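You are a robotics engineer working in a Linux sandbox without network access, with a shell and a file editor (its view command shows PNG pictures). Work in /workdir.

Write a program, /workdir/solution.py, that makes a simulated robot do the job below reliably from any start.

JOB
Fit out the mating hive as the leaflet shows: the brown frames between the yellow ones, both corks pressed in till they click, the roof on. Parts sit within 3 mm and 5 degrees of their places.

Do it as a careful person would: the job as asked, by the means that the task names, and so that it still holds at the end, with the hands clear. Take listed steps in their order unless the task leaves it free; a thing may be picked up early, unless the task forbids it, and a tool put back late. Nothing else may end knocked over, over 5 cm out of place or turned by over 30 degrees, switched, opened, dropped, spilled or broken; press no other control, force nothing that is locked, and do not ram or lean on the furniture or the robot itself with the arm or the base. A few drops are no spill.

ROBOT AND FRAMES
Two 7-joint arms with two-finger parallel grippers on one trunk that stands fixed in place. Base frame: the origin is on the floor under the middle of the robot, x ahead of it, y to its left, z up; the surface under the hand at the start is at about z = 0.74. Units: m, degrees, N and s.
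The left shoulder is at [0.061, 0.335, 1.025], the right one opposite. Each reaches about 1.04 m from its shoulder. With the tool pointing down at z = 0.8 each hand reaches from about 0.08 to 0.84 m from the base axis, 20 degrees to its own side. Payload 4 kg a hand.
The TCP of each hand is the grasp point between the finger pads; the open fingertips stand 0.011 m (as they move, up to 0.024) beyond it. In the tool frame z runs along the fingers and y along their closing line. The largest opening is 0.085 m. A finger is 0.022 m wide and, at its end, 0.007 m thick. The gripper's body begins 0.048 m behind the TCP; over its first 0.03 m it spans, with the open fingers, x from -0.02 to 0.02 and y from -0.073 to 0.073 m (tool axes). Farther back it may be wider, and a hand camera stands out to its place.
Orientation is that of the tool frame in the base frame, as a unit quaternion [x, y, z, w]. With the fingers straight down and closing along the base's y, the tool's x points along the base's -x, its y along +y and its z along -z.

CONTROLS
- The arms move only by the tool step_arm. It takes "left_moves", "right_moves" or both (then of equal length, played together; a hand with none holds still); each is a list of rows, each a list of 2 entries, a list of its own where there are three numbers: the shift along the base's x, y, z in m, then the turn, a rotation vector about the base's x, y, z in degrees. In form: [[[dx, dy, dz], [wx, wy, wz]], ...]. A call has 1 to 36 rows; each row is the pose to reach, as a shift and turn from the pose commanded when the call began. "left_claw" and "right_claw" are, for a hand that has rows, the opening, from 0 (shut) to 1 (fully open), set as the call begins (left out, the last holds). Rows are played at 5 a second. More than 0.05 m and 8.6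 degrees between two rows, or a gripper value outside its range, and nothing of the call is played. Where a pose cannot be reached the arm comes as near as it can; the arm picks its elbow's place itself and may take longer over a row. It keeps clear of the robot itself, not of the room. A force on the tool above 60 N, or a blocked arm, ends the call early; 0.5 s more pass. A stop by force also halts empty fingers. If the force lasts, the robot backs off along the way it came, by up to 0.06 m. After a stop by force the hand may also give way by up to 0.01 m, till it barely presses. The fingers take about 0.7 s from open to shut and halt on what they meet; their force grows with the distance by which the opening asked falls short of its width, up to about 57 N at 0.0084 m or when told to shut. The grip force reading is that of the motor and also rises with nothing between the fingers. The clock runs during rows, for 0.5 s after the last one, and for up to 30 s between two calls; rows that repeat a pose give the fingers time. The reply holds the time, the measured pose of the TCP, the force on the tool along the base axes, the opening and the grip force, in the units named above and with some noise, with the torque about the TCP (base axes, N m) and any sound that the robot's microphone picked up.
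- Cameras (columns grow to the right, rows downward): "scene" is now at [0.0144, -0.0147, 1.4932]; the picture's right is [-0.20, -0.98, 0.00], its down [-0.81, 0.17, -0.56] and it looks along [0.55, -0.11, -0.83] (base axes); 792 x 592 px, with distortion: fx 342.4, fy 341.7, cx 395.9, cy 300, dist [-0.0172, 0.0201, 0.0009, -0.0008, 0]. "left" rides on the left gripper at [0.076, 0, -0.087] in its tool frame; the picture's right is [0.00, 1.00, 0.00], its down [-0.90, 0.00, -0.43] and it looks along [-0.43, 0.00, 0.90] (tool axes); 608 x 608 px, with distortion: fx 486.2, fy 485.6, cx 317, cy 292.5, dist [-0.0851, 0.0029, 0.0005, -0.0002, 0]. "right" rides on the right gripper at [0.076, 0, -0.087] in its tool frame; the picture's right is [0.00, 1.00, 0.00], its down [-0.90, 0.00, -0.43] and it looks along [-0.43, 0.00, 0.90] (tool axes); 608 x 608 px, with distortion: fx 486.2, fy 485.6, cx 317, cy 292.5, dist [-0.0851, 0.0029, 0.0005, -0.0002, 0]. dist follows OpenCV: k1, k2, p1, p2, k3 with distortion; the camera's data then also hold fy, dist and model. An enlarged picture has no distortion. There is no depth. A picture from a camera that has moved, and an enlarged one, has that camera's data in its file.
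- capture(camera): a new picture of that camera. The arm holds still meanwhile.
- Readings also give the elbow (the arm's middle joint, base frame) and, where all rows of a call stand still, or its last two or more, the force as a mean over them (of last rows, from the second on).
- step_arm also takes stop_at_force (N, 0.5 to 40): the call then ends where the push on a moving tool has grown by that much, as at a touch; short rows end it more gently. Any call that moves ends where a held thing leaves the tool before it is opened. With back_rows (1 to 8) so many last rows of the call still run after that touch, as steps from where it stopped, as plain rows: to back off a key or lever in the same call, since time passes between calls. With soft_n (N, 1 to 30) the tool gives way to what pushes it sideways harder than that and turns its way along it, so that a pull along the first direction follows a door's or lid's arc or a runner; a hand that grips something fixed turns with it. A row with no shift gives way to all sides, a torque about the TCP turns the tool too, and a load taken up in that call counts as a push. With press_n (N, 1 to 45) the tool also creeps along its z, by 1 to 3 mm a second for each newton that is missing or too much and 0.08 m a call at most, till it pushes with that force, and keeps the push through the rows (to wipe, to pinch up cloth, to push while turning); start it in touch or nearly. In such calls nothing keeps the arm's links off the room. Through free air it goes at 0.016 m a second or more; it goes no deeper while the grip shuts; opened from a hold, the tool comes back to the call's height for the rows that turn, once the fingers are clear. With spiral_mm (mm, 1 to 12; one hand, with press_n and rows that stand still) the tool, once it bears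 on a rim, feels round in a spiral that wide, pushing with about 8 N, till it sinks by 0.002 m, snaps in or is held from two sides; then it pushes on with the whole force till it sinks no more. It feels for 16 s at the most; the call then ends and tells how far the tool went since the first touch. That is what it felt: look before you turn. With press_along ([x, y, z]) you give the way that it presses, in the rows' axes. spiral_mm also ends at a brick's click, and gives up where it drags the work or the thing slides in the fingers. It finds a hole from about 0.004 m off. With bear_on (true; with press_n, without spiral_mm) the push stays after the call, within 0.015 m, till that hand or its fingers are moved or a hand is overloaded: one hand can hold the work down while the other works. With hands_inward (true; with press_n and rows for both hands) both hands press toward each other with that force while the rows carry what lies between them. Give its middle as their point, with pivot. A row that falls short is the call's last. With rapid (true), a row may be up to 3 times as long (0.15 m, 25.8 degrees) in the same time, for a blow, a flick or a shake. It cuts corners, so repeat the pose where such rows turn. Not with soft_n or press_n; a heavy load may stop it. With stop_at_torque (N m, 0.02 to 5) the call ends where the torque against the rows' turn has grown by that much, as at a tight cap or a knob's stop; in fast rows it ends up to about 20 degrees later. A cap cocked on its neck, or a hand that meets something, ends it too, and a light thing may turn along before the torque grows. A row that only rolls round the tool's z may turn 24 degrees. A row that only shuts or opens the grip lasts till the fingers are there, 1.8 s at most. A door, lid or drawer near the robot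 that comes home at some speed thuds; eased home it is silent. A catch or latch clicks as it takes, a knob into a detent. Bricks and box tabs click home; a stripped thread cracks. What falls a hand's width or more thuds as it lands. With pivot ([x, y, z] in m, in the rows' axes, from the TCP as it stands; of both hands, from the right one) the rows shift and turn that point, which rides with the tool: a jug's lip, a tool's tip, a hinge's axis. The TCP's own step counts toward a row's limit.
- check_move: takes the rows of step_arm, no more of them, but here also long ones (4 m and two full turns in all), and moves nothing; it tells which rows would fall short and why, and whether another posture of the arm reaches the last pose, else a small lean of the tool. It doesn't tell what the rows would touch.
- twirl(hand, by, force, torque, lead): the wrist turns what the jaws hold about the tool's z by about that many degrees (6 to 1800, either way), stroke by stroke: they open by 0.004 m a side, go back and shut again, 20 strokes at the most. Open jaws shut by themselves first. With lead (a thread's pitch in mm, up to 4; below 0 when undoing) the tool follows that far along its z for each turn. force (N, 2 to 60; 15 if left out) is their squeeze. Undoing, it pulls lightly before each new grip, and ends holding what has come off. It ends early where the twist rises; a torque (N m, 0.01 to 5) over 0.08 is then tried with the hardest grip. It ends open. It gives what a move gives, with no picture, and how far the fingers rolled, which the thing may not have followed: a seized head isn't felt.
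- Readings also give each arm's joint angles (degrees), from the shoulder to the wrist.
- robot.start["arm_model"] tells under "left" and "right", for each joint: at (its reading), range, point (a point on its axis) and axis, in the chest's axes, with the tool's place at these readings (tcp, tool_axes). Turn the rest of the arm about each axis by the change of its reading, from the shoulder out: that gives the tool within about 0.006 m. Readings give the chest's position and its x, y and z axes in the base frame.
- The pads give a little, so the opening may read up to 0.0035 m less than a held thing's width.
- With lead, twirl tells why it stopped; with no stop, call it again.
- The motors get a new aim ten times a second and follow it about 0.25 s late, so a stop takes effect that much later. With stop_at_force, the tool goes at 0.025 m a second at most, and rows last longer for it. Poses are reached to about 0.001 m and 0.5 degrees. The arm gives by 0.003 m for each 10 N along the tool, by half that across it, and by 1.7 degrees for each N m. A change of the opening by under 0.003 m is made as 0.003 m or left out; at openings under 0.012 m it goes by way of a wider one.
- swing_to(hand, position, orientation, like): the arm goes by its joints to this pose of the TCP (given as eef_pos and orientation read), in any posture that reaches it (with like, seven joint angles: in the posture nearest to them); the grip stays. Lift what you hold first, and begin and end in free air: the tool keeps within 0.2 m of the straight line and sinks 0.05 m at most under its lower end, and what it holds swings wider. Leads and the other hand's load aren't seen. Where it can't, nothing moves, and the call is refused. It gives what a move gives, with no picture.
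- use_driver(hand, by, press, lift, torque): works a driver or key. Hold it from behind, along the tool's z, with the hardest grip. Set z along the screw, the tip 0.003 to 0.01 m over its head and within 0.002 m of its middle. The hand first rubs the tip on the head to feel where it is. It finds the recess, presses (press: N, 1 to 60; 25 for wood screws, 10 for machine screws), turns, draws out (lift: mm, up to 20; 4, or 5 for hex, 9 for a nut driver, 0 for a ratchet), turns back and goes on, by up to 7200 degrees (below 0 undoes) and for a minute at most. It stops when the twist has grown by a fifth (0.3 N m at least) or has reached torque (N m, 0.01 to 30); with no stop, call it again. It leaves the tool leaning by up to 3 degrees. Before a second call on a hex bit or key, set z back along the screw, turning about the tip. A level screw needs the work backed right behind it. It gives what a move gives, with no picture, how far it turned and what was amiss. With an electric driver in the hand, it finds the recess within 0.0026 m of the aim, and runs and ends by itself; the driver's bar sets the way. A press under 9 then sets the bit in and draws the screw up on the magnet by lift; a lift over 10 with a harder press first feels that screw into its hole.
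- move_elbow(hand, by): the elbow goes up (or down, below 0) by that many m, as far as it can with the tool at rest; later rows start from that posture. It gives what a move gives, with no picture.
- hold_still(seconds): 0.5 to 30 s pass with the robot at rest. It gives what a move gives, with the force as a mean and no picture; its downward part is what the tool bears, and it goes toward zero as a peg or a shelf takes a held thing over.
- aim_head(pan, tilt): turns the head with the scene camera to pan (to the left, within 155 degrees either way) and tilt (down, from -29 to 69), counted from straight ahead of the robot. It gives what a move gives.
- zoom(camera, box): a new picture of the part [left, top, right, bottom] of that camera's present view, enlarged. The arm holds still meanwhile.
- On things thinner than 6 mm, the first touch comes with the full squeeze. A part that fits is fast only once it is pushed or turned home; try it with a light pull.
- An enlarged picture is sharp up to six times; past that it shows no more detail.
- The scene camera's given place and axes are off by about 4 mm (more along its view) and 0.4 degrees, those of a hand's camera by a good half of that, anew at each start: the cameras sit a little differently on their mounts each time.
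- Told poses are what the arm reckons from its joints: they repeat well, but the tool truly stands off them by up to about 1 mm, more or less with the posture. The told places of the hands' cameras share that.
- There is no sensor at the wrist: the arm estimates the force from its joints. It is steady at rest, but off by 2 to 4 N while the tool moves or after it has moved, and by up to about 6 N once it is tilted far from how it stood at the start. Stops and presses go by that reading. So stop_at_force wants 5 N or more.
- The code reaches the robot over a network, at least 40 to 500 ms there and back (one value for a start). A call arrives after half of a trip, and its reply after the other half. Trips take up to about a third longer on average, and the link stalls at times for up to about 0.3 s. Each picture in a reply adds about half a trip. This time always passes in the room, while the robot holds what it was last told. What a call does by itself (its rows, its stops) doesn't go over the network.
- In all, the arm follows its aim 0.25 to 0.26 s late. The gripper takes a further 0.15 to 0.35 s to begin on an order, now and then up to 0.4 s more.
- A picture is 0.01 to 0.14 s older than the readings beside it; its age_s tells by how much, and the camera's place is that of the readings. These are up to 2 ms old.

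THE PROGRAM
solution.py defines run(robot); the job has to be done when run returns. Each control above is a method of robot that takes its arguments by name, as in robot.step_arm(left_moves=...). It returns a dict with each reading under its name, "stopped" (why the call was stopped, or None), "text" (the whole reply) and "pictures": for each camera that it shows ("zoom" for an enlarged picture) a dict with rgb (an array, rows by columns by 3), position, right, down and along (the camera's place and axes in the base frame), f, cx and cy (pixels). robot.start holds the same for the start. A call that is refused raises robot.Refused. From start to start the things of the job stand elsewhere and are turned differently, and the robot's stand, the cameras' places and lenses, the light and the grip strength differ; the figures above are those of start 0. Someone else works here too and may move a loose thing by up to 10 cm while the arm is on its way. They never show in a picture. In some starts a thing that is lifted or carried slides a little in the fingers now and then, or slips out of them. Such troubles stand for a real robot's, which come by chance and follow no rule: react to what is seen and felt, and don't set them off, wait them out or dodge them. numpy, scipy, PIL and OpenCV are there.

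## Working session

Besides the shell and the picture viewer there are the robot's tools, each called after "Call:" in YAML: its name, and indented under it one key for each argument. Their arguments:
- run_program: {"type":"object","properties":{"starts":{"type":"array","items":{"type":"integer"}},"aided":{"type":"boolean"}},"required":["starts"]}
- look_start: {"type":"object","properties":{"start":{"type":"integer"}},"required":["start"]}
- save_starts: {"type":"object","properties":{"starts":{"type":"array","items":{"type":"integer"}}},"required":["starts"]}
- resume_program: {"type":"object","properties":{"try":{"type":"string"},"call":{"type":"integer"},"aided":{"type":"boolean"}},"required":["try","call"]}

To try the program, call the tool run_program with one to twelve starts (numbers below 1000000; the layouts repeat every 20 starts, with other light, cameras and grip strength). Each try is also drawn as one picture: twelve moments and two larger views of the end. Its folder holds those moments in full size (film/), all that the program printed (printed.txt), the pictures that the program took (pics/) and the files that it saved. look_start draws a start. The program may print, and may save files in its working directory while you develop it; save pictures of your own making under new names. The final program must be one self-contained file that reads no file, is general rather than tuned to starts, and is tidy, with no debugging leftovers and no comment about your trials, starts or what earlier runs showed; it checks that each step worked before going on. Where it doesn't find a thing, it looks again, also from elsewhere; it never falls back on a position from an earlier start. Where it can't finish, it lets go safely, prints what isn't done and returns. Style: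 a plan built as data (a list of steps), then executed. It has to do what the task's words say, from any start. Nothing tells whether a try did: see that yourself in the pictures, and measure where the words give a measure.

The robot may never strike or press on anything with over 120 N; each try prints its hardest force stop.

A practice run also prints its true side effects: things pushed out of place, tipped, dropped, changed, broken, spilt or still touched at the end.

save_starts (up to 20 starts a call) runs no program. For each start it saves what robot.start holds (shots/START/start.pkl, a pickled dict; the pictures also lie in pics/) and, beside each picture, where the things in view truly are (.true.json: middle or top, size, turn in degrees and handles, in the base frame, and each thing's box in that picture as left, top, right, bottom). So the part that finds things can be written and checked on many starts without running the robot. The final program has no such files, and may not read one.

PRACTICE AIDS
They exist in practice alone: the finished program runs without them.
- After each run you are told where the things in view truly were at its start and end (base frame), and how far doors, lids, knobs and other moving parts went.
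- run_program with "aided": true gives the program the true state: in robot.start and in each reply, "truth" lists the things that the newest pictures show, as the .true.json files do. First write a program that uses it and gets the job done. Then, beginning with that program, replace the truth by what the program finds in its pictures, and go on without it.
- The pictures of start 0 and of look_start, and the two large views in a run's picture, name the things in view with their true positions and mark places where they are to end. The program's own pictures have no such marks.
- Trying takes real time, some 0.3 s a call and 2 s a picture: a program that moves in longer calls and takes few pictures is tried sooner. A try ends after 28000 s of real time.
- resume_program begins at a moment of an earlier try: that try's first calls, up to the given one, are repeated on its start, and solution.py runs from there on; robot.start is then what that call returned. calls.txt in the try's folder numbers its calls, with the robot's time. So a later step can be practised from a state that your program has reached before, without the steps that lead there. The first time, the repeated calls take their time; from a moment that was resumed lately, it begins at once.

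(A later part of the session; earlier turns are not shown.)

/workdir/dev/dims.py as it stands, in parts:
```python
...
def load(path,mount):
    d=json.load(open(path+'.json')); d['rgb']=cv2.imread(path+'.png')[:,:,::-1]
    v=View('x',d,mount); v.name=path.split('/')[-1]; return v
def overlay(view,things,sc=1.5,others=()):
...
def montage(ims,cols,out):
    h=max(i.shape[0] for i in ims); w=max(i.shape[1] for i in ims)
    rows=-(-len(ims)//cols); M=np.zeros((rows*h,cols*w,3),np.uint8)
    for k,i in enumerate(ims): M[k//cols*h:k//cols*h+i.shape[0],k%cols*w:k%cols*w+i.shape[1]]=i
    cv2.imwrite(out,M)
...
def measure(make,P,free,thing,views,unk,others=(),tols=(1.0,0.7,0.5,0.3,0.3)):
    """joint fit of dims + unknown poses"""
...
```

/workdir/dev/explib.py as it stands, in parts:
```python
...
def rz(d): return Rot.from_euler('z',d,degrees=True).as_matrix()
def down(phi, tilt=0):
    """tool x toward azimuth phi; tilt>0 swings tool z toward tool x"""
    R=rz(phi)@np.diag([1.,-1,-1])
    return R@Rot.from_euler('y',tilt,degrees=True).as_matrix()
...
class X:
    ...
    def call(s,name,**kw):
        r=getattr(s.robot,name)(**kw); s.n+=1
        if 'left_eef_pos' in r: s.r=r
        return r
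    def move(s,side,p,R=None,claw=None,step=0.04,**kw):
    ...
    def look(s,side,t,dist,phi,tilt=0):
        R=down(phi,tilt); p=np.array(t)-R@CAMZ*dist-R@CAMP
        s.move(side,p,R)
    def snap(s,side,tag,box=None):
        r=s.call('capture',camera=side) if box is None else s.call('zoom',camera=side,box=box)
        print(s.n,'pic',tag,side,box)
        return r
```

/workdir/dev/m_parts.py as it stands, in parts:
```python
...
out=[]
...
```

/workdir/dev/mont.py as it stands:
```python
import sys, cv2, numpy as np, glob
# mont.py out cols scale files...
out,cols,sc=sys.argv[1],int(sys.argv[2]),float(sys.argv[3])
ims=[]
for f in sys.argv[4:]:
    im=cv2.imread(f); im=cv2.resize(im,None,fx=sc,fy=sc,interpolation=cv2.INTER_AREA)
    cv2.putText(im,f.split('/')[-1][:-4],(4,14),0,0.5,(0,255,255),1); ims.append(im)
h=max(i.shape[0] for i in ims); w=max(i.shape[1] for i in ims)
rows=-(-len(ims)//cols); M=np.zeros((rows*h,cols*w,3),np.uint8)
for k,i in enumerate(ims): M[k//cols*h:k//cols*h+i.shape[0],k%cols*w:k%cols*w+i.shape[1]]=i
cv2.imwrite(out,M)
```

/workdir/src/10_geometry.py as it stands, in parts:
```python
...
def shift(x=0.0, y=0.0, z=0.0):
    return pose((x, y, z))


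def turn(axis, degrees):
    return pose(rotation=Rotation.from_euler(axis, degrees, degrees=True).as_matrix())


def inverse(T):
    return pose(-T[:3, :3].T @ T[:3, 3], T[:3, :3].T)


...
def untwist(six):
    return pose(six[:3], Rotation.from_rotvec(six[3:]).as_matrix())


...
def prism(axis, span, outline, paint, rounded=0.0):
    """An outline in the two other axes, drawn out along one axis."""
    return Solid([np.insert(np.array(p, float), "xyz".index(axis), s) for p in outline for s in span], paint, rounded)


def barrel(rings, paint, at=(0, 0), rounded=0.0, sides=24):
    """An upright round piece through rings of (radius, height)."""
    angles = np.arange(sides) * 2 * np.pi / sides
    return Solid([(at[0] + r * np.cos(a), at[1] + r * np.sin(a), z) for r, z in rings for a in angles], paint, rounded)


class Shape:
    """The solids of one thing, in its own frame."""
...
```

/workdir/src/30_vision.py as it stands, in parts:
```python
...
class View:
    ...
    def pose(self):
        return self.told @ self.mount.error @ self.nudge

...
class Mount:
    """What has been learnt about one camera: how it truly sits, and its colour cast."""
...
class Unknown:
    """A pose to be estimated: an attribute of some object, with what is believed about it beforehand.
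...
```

View /tmp/a.png

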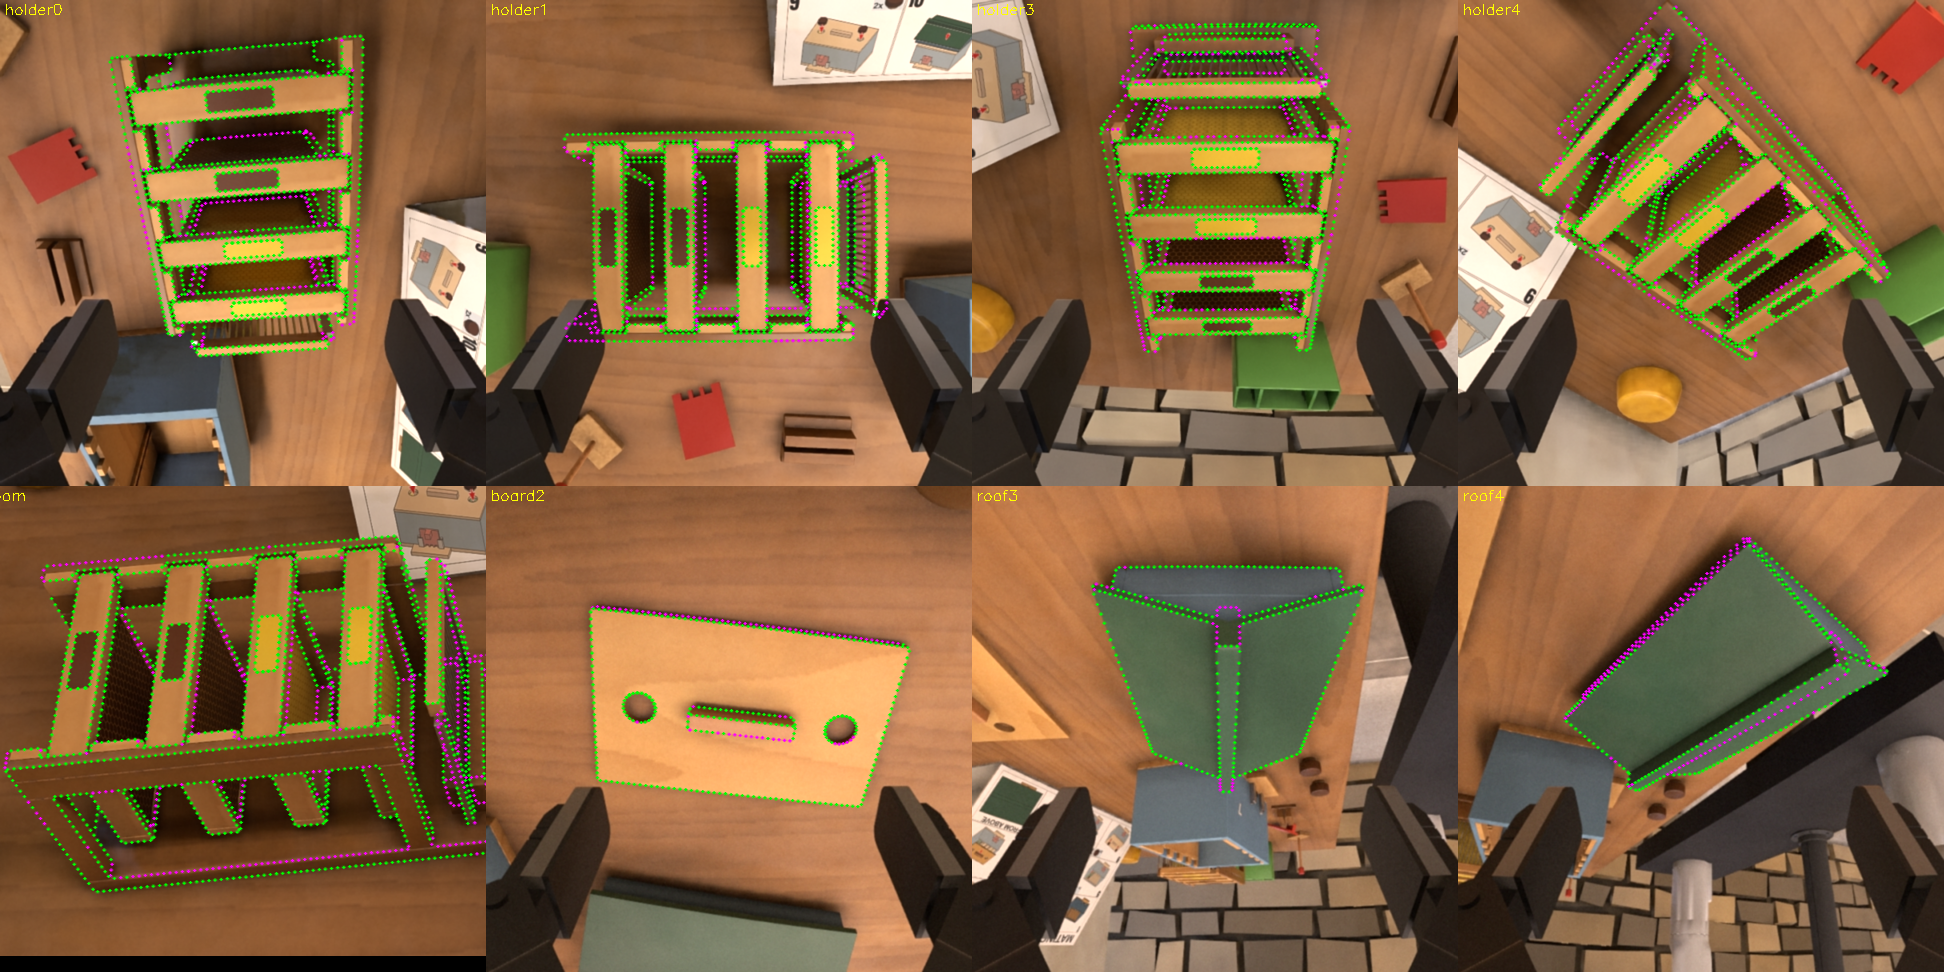

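```bash
cd /workdir
cat dev/explib.py > solution.py; cat >> solution.py <<'EOF'
def run(robot):
    x=X(robot); L='left'; R='right'
    x.move(R,[0.42,-0.3,1.1],down(90))
    x.move(L,[0.45,0.15,1.1],down(-90))
    x.move(L,[0.5,0.15,1.05],down(0))
    def side(t,d,tag,tilt=-55):
        x.look(R,t,d,-90,tilt); x.snap(R,tag)
    # gripper from the side (left tool x along +x, then along -y)
    x.move(R,[0.42,-0.3,1.1],down(0))
    side([0.5,0.15,1.16],0.36,'grip',-64)
    x.move(L,[0.5,0.15,1.05],down(90)); x.snap(R,'grip'); x.snap(L,'own')
    x.move(L,[0.5,0.15,1.05],down(90),claw=0.3); x.call('hold_still',seconds=1); x.snap(R,'grip'); x.snap(L,'own')
    x.move(L,[0.5,0.15,1.05],down(0),claw=0.3)
    c=np.array([0.56417,0.25882,0]); ex=rz(-85.71)@[1,0,0]
    for lx,w,tag in ((100.4,8,'grid'),(60,20,'yellow'),(-40,20,'brown')):
        p=c+ex*lx/1000+[0,0,0.874]
        x.move(L,p+[0,0,0.13],down(4.29),claw=(w+10)/85)
        x.move(L,p+[0,0,0.03],down(4.29))
        for k in range(3): x.move(L,p+[0,0,0.03],down(4.29))
        x.move(L,p,down(4.29),step=0.01); x.snap(L,tag)
        r=x.move(L,p,down(4.29),claw=0); print(r['text'][:330]); x.snap(L,tag)
        x.move(L,p+[0,0,0.14],down(4.29),step=0.015); x.snap(L,tag)
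        side(p+[0,0,0.085],0.3,tag,-55)
        x.move(L,p+[0,0,0.14],down(50)); x.snap(R,tag)
        x.move(L,p+[0,0,0.14],down(4.29)); x.move(L,p+[0,0,0.14],down(4.29))
        x.move(L,p,down(4.29),step=0.015,stop_at_force=8)
        x.move(L,p,down(4.29),claw=(w+10)/85)
        x.move(L,p+[0,0,0.13],down(4.29))
    x.move(R,[0.45,-0.2,1.1],down(-90,-43))
    # handover nearness
    x.move(L,[0.45,0.2,1.1],down(90,-43),claw=50/85)
    x.move(L,[0.45,0.0,1.05],down(90,-43))
    for y in (-0.1,-0.05,-0.03,-0.02,-0.01,0.0):
        r=x.move(R,[0.45,y,1.05+(-y)*0.9],down(-90,-43),claw=22/85)
    print(r['text'][-400:])
    x.snap(R,'near'); x.snap(L,'near'); x.snap('scene','near',[300,50,520,220])
    x.move(R,[0.45,-0.15,1.15],down(-90,-43)); x.move(L,[0.45,0.3,1.1],down(90,-43),claw=1)
    p=np.array([0.378,-0.3356,0.823+0.024-0.015])
    x.move(R,p+[0,0,0.15],down(-102.4),claw=30/85); x.move(R,p+[0,0,0.02]); x.move(R,p,down(-102.4),step=0.01); x.move(R,p,down(-102.4),claw=0)
    x.move(R,p+[0,0,0.2],step=0.02); r=x.call('hold_still',seconds=1); print(r['right_wrist_force']); x.snap(R,'under')
    x.move(R,[0.45,-0.25,1.1],down(0)); 
    x.move(R,[0.45,-0.25,1.1],Rot.from_euler('x',70,degrees=True).as_matrix()@down(0))
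    x.look(L,[0.45,-0.17,1.07],0.36,90,-64); x.snap(L,'under')
    x.look(L,[0.45,-0.17,1.07],0.36,70,-75); x.snap(L,'under')
    x.move(L,[0.45,0.3,1.1],down(90,-43))
    x.move(R,[0.45,-0.25,1.1],down(0)); x.move(R,p+[0,0,0.2],down(-102.4)); x.move(R,p+[0,0,0.01]);  x.move(R,p,step=0.005); x.move(R,p,claw=0.4); x.move(R,p+[0,0,0.1])
EOF
cat > dev/name_pics.py <<'EOF'
import glob, shutil, sys
d=sys.argv[1]
tags=[l.split()[2] for l in open(d+'/printed.txt') if ' pic ' in l]
fs=sorted(f for f in glob.glob(d+'/pics/*.png') if '/000_' not in f)
c={}
for t,f in zip(tags,fs):
    k=c.get(t,0); c[t]=k+1
    shutil.copy(f,f'geo/{t}{k}.png'); shutil.copy(f[:-3]+'json',f'geo/{t}{k}.json')
print(len(tags),len(fs),c)
EOF
```

```text
(no output)
```

Call:
run_program:
  starts: [1]

```text
start 1: the program ran to its end; ended at 173 s after 108 calls; force stops 0; side effects: none; picture: runs/005_start1/film.png
truly, at the start (base frame, m): mating hive middle [0.454, -0.032, 0.802], turned -83.0 degrees; foundation frame middle [0.564, 0.249, 0.811], turned -86.0 degrees; comb frame middle [0.557, 0.349, 0.811], turned -86.0 degrees; comb frame middle [0.561, 0.299, 0.811], turned -86.0 degrees; foundation frame middle [0.568, 0.2, 0.811], turned -86.0 degrees; queen grid middle [0.571, 0.158, 0.807], turned -86.0 degrees; syrup feeder middle [0.481, 0.492, 0.79], turned -91.0 degrees; feeder float middle [0.343, 0.391, 0.791], turned 136.0 degrees; entrance gate middle [0.374, 0.28, 0.745], turned -69.0 degrees; crown board middle [0.665, -0.368, 0.752], turned 83.0 degrees; hive roof middle [0.377, -0.335, 0.781], turned -102.0 degrees; feed hole cork middle [0.29, 0.012, 0.751], turned -106.0 degrees; feed hole cork middle [0.303, -0.088, 0.751], turned 44.0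 degrees; gate rest middle [0.36, 0.165, 0.753], turned -90.0 degrees; frame holder middle [0.564, 0.259, 0.802], turned -86.0 degrees
truly, at the end (base frame, m): mating hive middle [0.454, -0.032, 0.802], turned -83.0 degrees; foundation frame middle [0.564, 0.249, 0.811], turned -86.0 degrees; comb frame middle [0.557, 0.349, 0.811], turned -86.0 degrees; comb frame middle [0.561, 0.298, 0.811], turned -86.0 degrees; foundation frame middle [0.568, 0.198, 0.811], turned -86.0 degrees; queen grid middle [0.571, 0.156, 0.807], turned -85.0 degrees; syrup feeder middle [0.481, 0.492, 0.79], turned -91.0 degrees; feeder float middle [0.343, 0.391, 0.791], turned 136.0 degrees; entrance gate middle [0.374, 0.28, 0.745], turned -69.0 degrees; crown board middle [0.665, -0.368, 0.752], turned 83.0 degrees; hive roof middle [0.378, -0.335, 0.781], turned -103.0 degrees; feed hole cork middle [0.29, 0.012, 0.751], turned -106.0 degrees; feed hole cork middle [0.303, -0.088, 0.751], turned 44.0 degrees; frame holder middle [0.564, 0.259, 0.802], turned -86.0 degrees; gate rest middle [0.36, 0.165, 0.753], turned -90.0 degrees
None [-15.6, 18.1, 12.6, 90.7, -40.9, 94.8, -56.8] [-2.4, 1.4, 0.9] 0.0852
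89 move right [ 0.378 -0.336  0.982] err [ 0.5 -0.7  0. ] [ 0.2 -0.3  0.3] None [2.9, 5.6, 4.9, 113.3, -0.7, 60.9, -99.8] [0.4, -0.8, -0.2] 0.0304
90 move right [ 0.378 -0.336  0.852] err [ 0.2  0.8 -0.5] [-0.2  0.1  0.1] None [2.5, 19.5, 4.6, 126.4, -2.8, 34.1, -97.9] [-1.0, -0.7, 0.1] 0.0304
91 move right [ 0.378 -0.336  0.832] err [-0.7 -0.2  0.4] [ 0.1 -0.1 -0.1] None [2.2, 22.2, 4.5, 127.9, -3.5, 29.9, -97.5] [0.3, -0.3, 0.6] 0.0304
92 move right [ 0.378 -0.336  0.832] err [ 0.  -0.2  0.7] [ 0.1 -0.1 -0.1] None [2.2, 22.2, 4.5, 127.7, -3.5, 30.1, -97.5] [-0.7, -0.1, 1.0] 0.0161
93 move right [ 0.378 -0.336  1.032] err [0.1 0.3 0.1] [-0.1  0.1 -0.1] None [4.7, 2.7, 6.3, 106.5, -0.3, 70.8, -101.0] [0.3, -0.9, -2.9] 0.0161
[0.3, -0.9, -2.8]
95 pic under right None
96 move right [ 0.45 -0.25  1.1 ] err [ 0.3 -0.3 -0.6] [-0.2 -0.3  0.1] None [6.5, 11.7, -6.4, 83.5, 1.6, 84.6, -12.9] [0.1, -2.0, -2.2] 0.0161
97 move right [ 0.45 -0.25  1.1 ] err [0.  0.3 0.8] [0.2 0.1 0.1] None [-31.1, 27.8, -3.7, 99.9, -55.8, 97.3, 44.4] [1.0, -0.5, -3.5] 0.0161
98 move left [0.45  0.078 1.103] err [-0.   1.9 -0.1] [-0.5  0.2  0.1] None [-3.4, 19.1, 1.4, 107.2, -66.7, 79.0, -55.2] [-1.7, 3.2, -0.4] 0.0852
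99 pic under left None
100 move left [0.536 0.065 1.055] err [ 0.  -0.2  0.2] [ 0.2 -0.3 -0.2] None [-3.5, 48.3, -3.6, 74.3, -63.3, 97.5, -53.1] [-0.4, 3.3, -0.2] 0.0852
101 pic under left None
102 move left [0.45 0.3  1.1 ] err [-0.6  0.7 -0.3] [-0.2 -0.   0.1] None [-16.5, 18.1, 12.0, 90.6, -40.8, 94.9, -56.4] [-2.2, 0.2, 0.5] 0.0852
103 move right [ 0.45 -0.25  1.1 ] err [ 0.4 -0.7 -0.4] [0.5 0.3 0.2] None [6.2, 12.1, -6.1, 83.0, 0.8, 85.2, -12.1] [0.2, -1.6, -2.4] 0.0161
104 move right [ 0.378 -0.336  1.032] err [-0.7  1.3  0.3] [-0.4  0.4  0.1] None [5.5, 2.9, 6.5, 106.3, 0.1, 71.2, -101.3] [0.0, 0.1, -3.1] 0.0161
105 move right [ 0.378 -0.336  0.842] err [ 0.6 -1.1 -0.3] [ 0.3 -0.  -0. ] None [3.6, 21.2, 6.2, 126.6, -3.8, 32.8, -97.0] [0.1, -0.4, -0.9] 0.0161
106 move right [ 0.378 -0.336  0.832] err [0.3 0.1 0.9] [ 0.1 -0.1 -0. ] None [3.6, 22.4, 5.9, 127.4, -4.2, 30.6, -96.8] [0.9, -0.5, -0.9] 0.0161
107 move right [ 0.378 -0.336  0.832] err [-0.5  0.4 -0.3] [-0.  -0.  -0.4] None [3.7, 22.5, 6.1, 127.6, -4.4, 30.3, -97.1] [0.5, -1.5, 0.1] 0.0343
108 move right [ 0.378 -0.336  0.932] err [-0.3  0.2  0. ] [-0.1 -0.2 -0.2] None [5.8, 9.9, 8.0, 119.1, -1.6, 51.1, -99.8] [0.0, -0.6, 0.6] 0.0343
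```

```bash
cd /workdir; python3 dev/name_pics.py runs/005_start1; sed 's/None \[[^]]*\]//' runs/005_start1/printed.txt | awk '($1>=15 && $1<=33) || ($1>=72 && $1<=86) || /gap|force|sound|short|clear/' | cut -c1-140 | head -48; cd geo; python3 ../dev/mont.py /tmp/a.png 4 0.75 grip{0,1,2}.png grid{2,3,4}.png yellow{2,3}.png near{0,2}.png under{0,1}.png
```

```text
26 26 {'grip': 3, 'own': 2, 'grid': 5, 'yellow': 5, 'brown': 5, 'near': 3, 'under': 3}
15 move left [0.572 0.159 1.004] err [0.2 0.6 0. ] [-0.   0.3 -0. ]  [-0.7, -0.6, -0.1] 0.018
16 move left [0.572 0.159 0.904] err [ 0.1 -0.4 -0.3] [ 0.  -0.2  0.1]  [0.5, -0.6, -0.3] 0.018
17 move left [0.572 0.159 0.904] err [ 0.  -0.2  0.2] [ 0.  -0.2  0.1]  [0.4, -0.6, -0.9] 0.018
18 move left [0.572 0.159 0.904] err [ 0.2 -0.2  0.2] [-0.   0.3  0.1]  [-0.5, -1.4, -0.4] 0.018
19 move left [0.572 0.159 0.904] err [ 0.1 -0.2  0.2] [-0.   0.3  0.1]  [-0.5, -1.4, -0.5] 0.018
20 move left [0.572 0.159 0.874] err [-0.3  0.3 -0.3] [ 0.  -0.2 -0. ]  [-0.6, -2.0, 0.0] 0.018
21 pic grid left None
22 move left [0.572 0.159 0.874] err [-0.2  0.3  0.1] [ 0.  -0.2 -0.5]  [-0.1, -1.3, 1.8] 0.0079
left_wrist_force: [-0.1, -1.3, 1.8]
left_finger_gap: 0.0079
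left_grip_force: 50.8
23 pic grid left None
24 move left [0.572 0.159 1.014] err [0.  0.1 0.4] [-0.   0.1  0.1]  [-0.7, -1.0, -0.4] 0.0079
25 pic grid left None
26 move right [ 0.572 -0.022  1.021] err [0.7 0.4 0. ] [-0.1 -0.1  0.2]  [0.1, 1.5, -0.5] 0.0852
27 pic grid right None
28 move left [0.572 0.159 1.014] err [ 0.1 -0.   0.1] [-0.2 -0.1  0.1]  [-0.9, 0.8, 1.1] 0.0079
29 pic grid right None
30 move left [0.572 0.159 1.014] err [ 0.1  0.4 -1. ] [0.  0.  0.2]  [-0.6, -0.5, 0.5] 0.0079
31 move left [0.572 0.159 1.014] err [0.1 0.2 1. ] [ 0.  -0.1 -0.2]  [0.5, -1.1, 1.3] 0.0079
32 move left [0.572 0.159 0.874] err [-0.3 -0.4  0.5] [ 0.  -0.1 -0. ]  [0.2, -0.5, 0.0] 0.0079
33 move left [0.572 0.159 0.874] err [-0.4 -0.6 -0.7] [ 0.  -0.1  0.4]  [0.2, -0.7, 0.0] 0.0175
left_wrist_force: [0.6, -0.7, 1.7]
left_finger_gap: 0.0199
left_grip_force: 50.8
left_wrist_force: [-3.1, 0.7, 2.7]
left_finger_gap: 0.0199
left_grip_force: 50.6
72 move left [0.561 0.299 0.874] err [-0.5 -0.5  0.4] [0.3 0.1 0.1]  [-0.7, 0.8, 1.2] 0.0199
73 move left [0.561 0.299 0.874] err [ 0.2 -0.2  0.2] [-0.4  0.2  0.1]  [-0.8, -0.9, 1.2] 0.0304
74 move left [0.561 0.299 1.004] err [ 0.3 -0.1 -1.2] [ 0.2 -0.2 -0. ]  [-2.0, 0.5, 1.7] 0.0304
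75 move right [ 0.45 -0.2   1.1 ] err [ 0.2 -0.2  0. ] [ 0.2 -0.2  0.2]  [1.1, 0.2, 0.3] 0.0852
76 move left [0.45 0.2  1.1 ] err [-0.2  0.4  0.8] [ 0.2 -0.2  0.1]  [-1.3, 1.8, 0.2] 0.0504
77 move left [0.45 0.   1.05] err [ 0.1  0.2 -0.1] [ 0.1 -0.1  0. ]  [-1.5, 1.1, 1.3] 0.0504
78 move right [ 0.45 -0.1   1.14] err [-1.   0.2 -0.1] [-0.3  0.2 -0.2]  [1.4, -0.1, 0.3] 0.0223
79 move right [ 0.45  -0.05   1.095] err [ 0.8  0.2 -0.4] [ 0.2 -0.   0.3]  [2.3, -1.0, -0.2] 0.0223
80 move right [ 0.45  -0.03   1.077] err [-0.1  0.2  0.5] [-0.2 -0.   0.1]  [0.7, 0.0, -1.0] 0.0223
81 move right [ 0.45  -0.02   1.068] err [-0.4 -0.2 -0.3] [-0.2 -0.1  0.2]  [1.4, -0.1, -0.7] 0.0223
82 move right [ 0.45  -0.01   1.059] err [ 0.2  0.3 -0.3] [ 0.2 -0.1 -0.5]  [1.7, -0.5, 0.5] 0.0223
83 move right [0.45 0.   1.05] err [ 0.2 -0.4  0.3] [0.3 0.3 0. ]  [1.4, 0.0, 0.9] 0.0223
right_finger_gap: 0.0223
right_grip_force: 0.0
84 pic near right None
85 pic near left None
86 pic near scene [300, 50, 520, 220]
```

View /tmp/a.png

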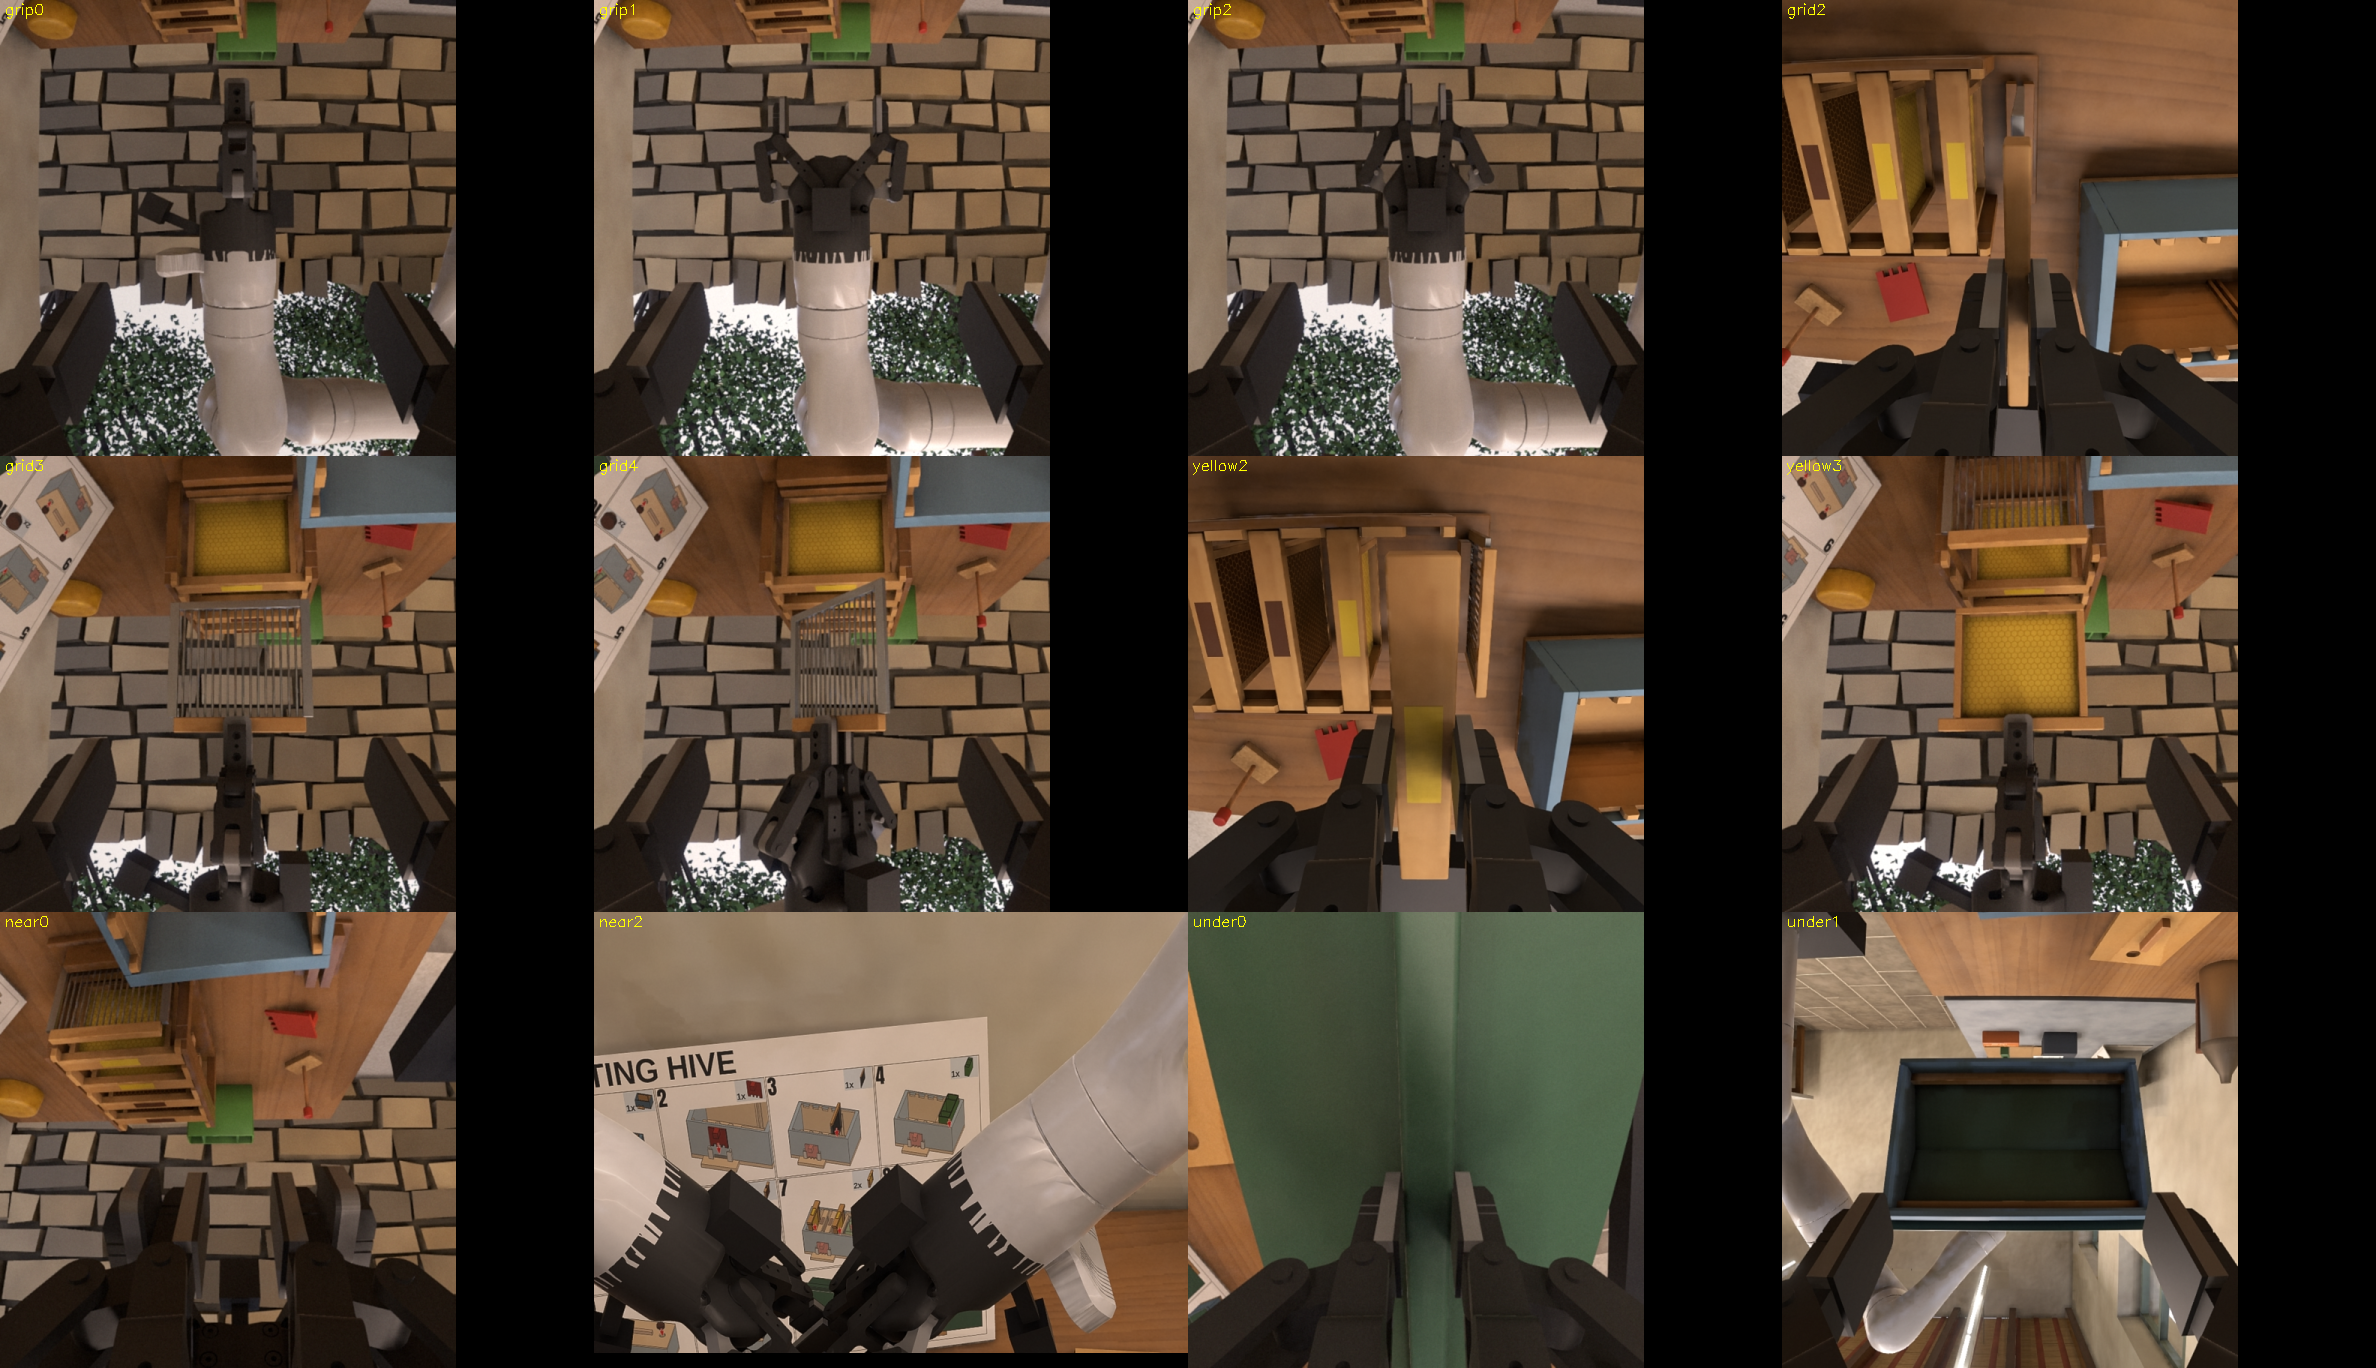

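```bash
cd /workdir
cat > dev/m_parts3.py <<'EOF'
exec(open('/workdir/dev/m_parts.py').read().split("if __name__=='__main__':\n    lay")[0])
rm=Mount(); rm.error=untwist(np.r_[np.array([-0.41,-1.53,0.86])*MM,np.radians([-0.09,-0.06,0.05])])
def do2(name,make,P,T,views,free=None,show=(),spread=(2,2,2,1,1,1),sc=0.8):
    t=T_(make(NS(**P)),T); unk=[Unknown(t,'pose',spread)]+[Unknown(v,'nudge',(1,1,1,.15,.15,.15)) for v in views]
    fit([t],views,unk,tolerances=(3,2,1)); print(name)
    P=measure(make,P,free or list(P),t,views,unk,tols=(1.5,1,0.7,0.5,0.3,0.3)); print('   ',six(inverse(T)@t.pose),[six(v.nudge) for v in views])
    out.extend(overlay(views[i],[t],sc) for i in show); return t
def grid(p):
    s=[box((-4,4),(-p.tl,p.tl),(p.tb,110),'wood',0.7),box((-p.t,p.t),(-p.ri,p.ri),(0,p.bt),'metal',0.3)]
    s+=[box((-p.t,p.t),(k*p.ri,k*59),(0,p.rt),'metal',0.3) for k in (-1,1)]
    return Shape(s)
def frame(p,label='yellow'):
    s=[box((-10,10),(-65,65),(p.tb,102),'wood',0.7),box((-6,6),(-20,20),(102,102.2),label),
       box((-p.sw,p.sw),(-p.so,p.so),(0,p.bt),'wood',0.5),box((-p.c,p.c),(-p.si,p.si),(p.bt,p.tb),label)]
    s+=[box((-p.sw,p.sw),(k*p.si,k*p.so),(p.bt,p.tb),'wood',0.5) for k in (-1,1)]
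    return Shape(s)
H=shift(0.56417,0.25882,0.74)@turn('z',-85.71)
def vs(n):
    a=[load(f'/workdir/geo/{n}2',mount),load(f'/workdir/geo/{n}3',rm),load(f'/workdir/geo/{n}4',rm)]
    return a
def spin(v,T): 
    c=shift(*T[:3,3]); v.told=c@turn('z',-45.71)@inverse(c)@v.told
T=H@shift(0.1004,0,0.152); v=vs('grid'); spin(v[2],T)
do2('grid',grid,dict(tl=53,tb=98,t=2,ri=51,bt=8,rt=98),T,v,show=(0,1))
T=H@shift(0.06,0,0.16); v=vs('yellow'); spin(v[2],T)
do2('yellow',frame,dict(tb=92,sw=9,so=53,si=47,bt=6,c=1),T,v,show=(1,))
T=H@shift(-0.04,0,0.16); v=vs('brown'); spin(v[2],T)
do2('brown',lambda p:frame(p,'brown'),dict(tb=92,sw=9,so=53,si=47,bt=6,c=8),T,v,show=(2,))
def roof(p):
    s=[box((-132.5,132.5),(-8,8),(62,83),'moss',1.5)]
    for k in (-1,1):
        s+=[box((k*p.ix,k*p.sx),(-p.sy,p.sy),(0,28),'blue',0.5),box((-p.ix,p.ix),(k*p.iy,k*p.sy),(0,28),'blue',0.5),box((-p.ix,p.ix),(k*p.by,k*p.iy),(p.b0,p.b1),'wood',0.3),prism('x',(k*p.ix,k*p.sx),[(-p.sy,28),(p.sy,28),(0,62)],'blue')]
        s.append(prism('x',(-132.5,132.5),[(0,68.4),(0,63),(k*91.5,27),(k*92,32.3)],'moss',0.3))
    return Shape(s)
tool=pose([0.45,-0.25,1.1],Rotation.from_euler('x',70,degrees=True).as_matrix()@np.diag([1,-1,-1.]))
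v=[load(f'/workdir/geo/under{i}',mount) for i in (1,2)]
do2('roof',roof,dict(ix=117,sx=124.5,iy=74.5,sy=82,by=64,b0=16,b1=24),tool@turn('x',180)@shift(0,0,-0.092),v,show=(0,1),sc=0.8)
for o in out[-2:]: o[:]=np.clip(255*(o/255.)**0.6,0,255)
def gripper(g):
    tip=-33+np.sqrt(57.5**2-(g/2-5.5)**2); h=g/2
    s=[box((-19,19),(-40,40),(-105,-60),'any'),box((-19,19),(-22,22),(-62,-47),'any'),barrel([(39,-100),(39,-150),(47,-300)],'any',sides=12),box((-58,-30),(-20,20),(-120,-80),'any'),box((30,100),(-15,15),(-125,-88),'any'),box((30,84),(-46,46),(-172,-138),'any')]
    for k in (-1,1):
        s+=[box((-11,11),(k*h,k*(h+7)),(tip-38,tip),'any'),prism('x',(-11,11),[(k*(h+7),tip-5),(k*(h+12),tip-18),(k*(h+12),tip-45),(k*(h+7),tip-45)],'any'),
            prism('x',(-15,15),[(k*h,tip-38),(k*(h+12),tip-38),(k*(h+33),tip-46),(k*(62+g/6),-72-g/6),(k*(56+g/6),-82-g/6),(k*10,-88),(k*5,-78)],'any')]
    return Shape(s)
for n,g,phi,mt in (('grip0',85,0,rm),('grip2',25.5,90,rm)):
    v=load('/workdir/geo/'+n,mt); out.append(overlay(v,[T_(gripper(g),pose([0.5,0.15,1.05],turn('z',phi)[:3,:3]@np.diag([1,-1,-1.])))],1.6)[120:606,243:729])
for n,g in (('own0',85),('yellow2',20)):
    v=load('/workdir/geo/'+n,mount); lens=pose([0.076,0,-0.087],np.array([[0,1,0],[-0.9022,0,-0.4314],[-0.4314,0,0.9022]]).T)
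    out.append(overlay(v,[T_(gripper(g),v.told@inverse(lens))],0.8))
montage(out,5,'/tmp/a.png')
EOF
python3 dev/m_parts3.py
```

```text
grid
tl=52.98(0.33) tb=98.18(0.27) t=2.60(0.17) ri=50.53(0.22) bt=5.89(0.29) rt=98.88(0.75) agree 0.58
    [ 1.9   0.8   1.45 -0.04 -0.47  0.08] [array([-0.13, -0.48, -0.4 ,  0.03,  0.02, -0.01]), array([ 0.36, -0.69,  0.24,  0.07,  0.05, -0.01]), array([ 0.43,  0.16, -0.26, -0.02,  0.03,  0.05])]
yellow
tb=91.90(0.28) sw=9.09(0.24) so=52.86(0.21) si=46.84(0.23) bt=6.26(0.32) c=1.35(0.54) agree 0.58
    [ 1.97  1.33  1.05  0.41 -0.45  0.08] [array([-0.05, -0.12, -0.42, -0.  , -0.04,  0.07]), array([ 0.86, -0.38,  0.03,  0.02,  0.09,  0.02]), array([ 0.16, -0.14,  0.48,  0.01,  0.11, -0.02])]
brown
tb=91.81(0.23) sw=9.13(0.25) so=52.71(0.21) si=46.76(0.24) bt=6.43(0.34) c=8.66(0.54) agree 0.67
    [ 1.76  0.68  1.73  0.15 -0.28 -0.2 ] [array([-0.  , -0.45, -0.59,  0.04,  0.02, -0.05]), array([ 0.49, -0.44, -0.25,  0.06,  0.06,  0.03]), array([ 0.75, -0.34,  0.27,  0.01,  0.04,  0.01])]
roof
ix=116.62(0.24) sx=124.45(0.24) iy=74.01(0.19) sy=82.01(0.17) by=64.61(0.21) b0=17.57(0.53) b1=26.63(0.70) agree 0.56
    [-0.14  1.35  0.55  0.25  0.13 -0.16] [array([ 0.12, -0.24, -0.29,  0.05, -0.  ,  0.03]), array([ 0.01, -0.18,  0.27, -0.01,  0.02, -0.01])]
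```

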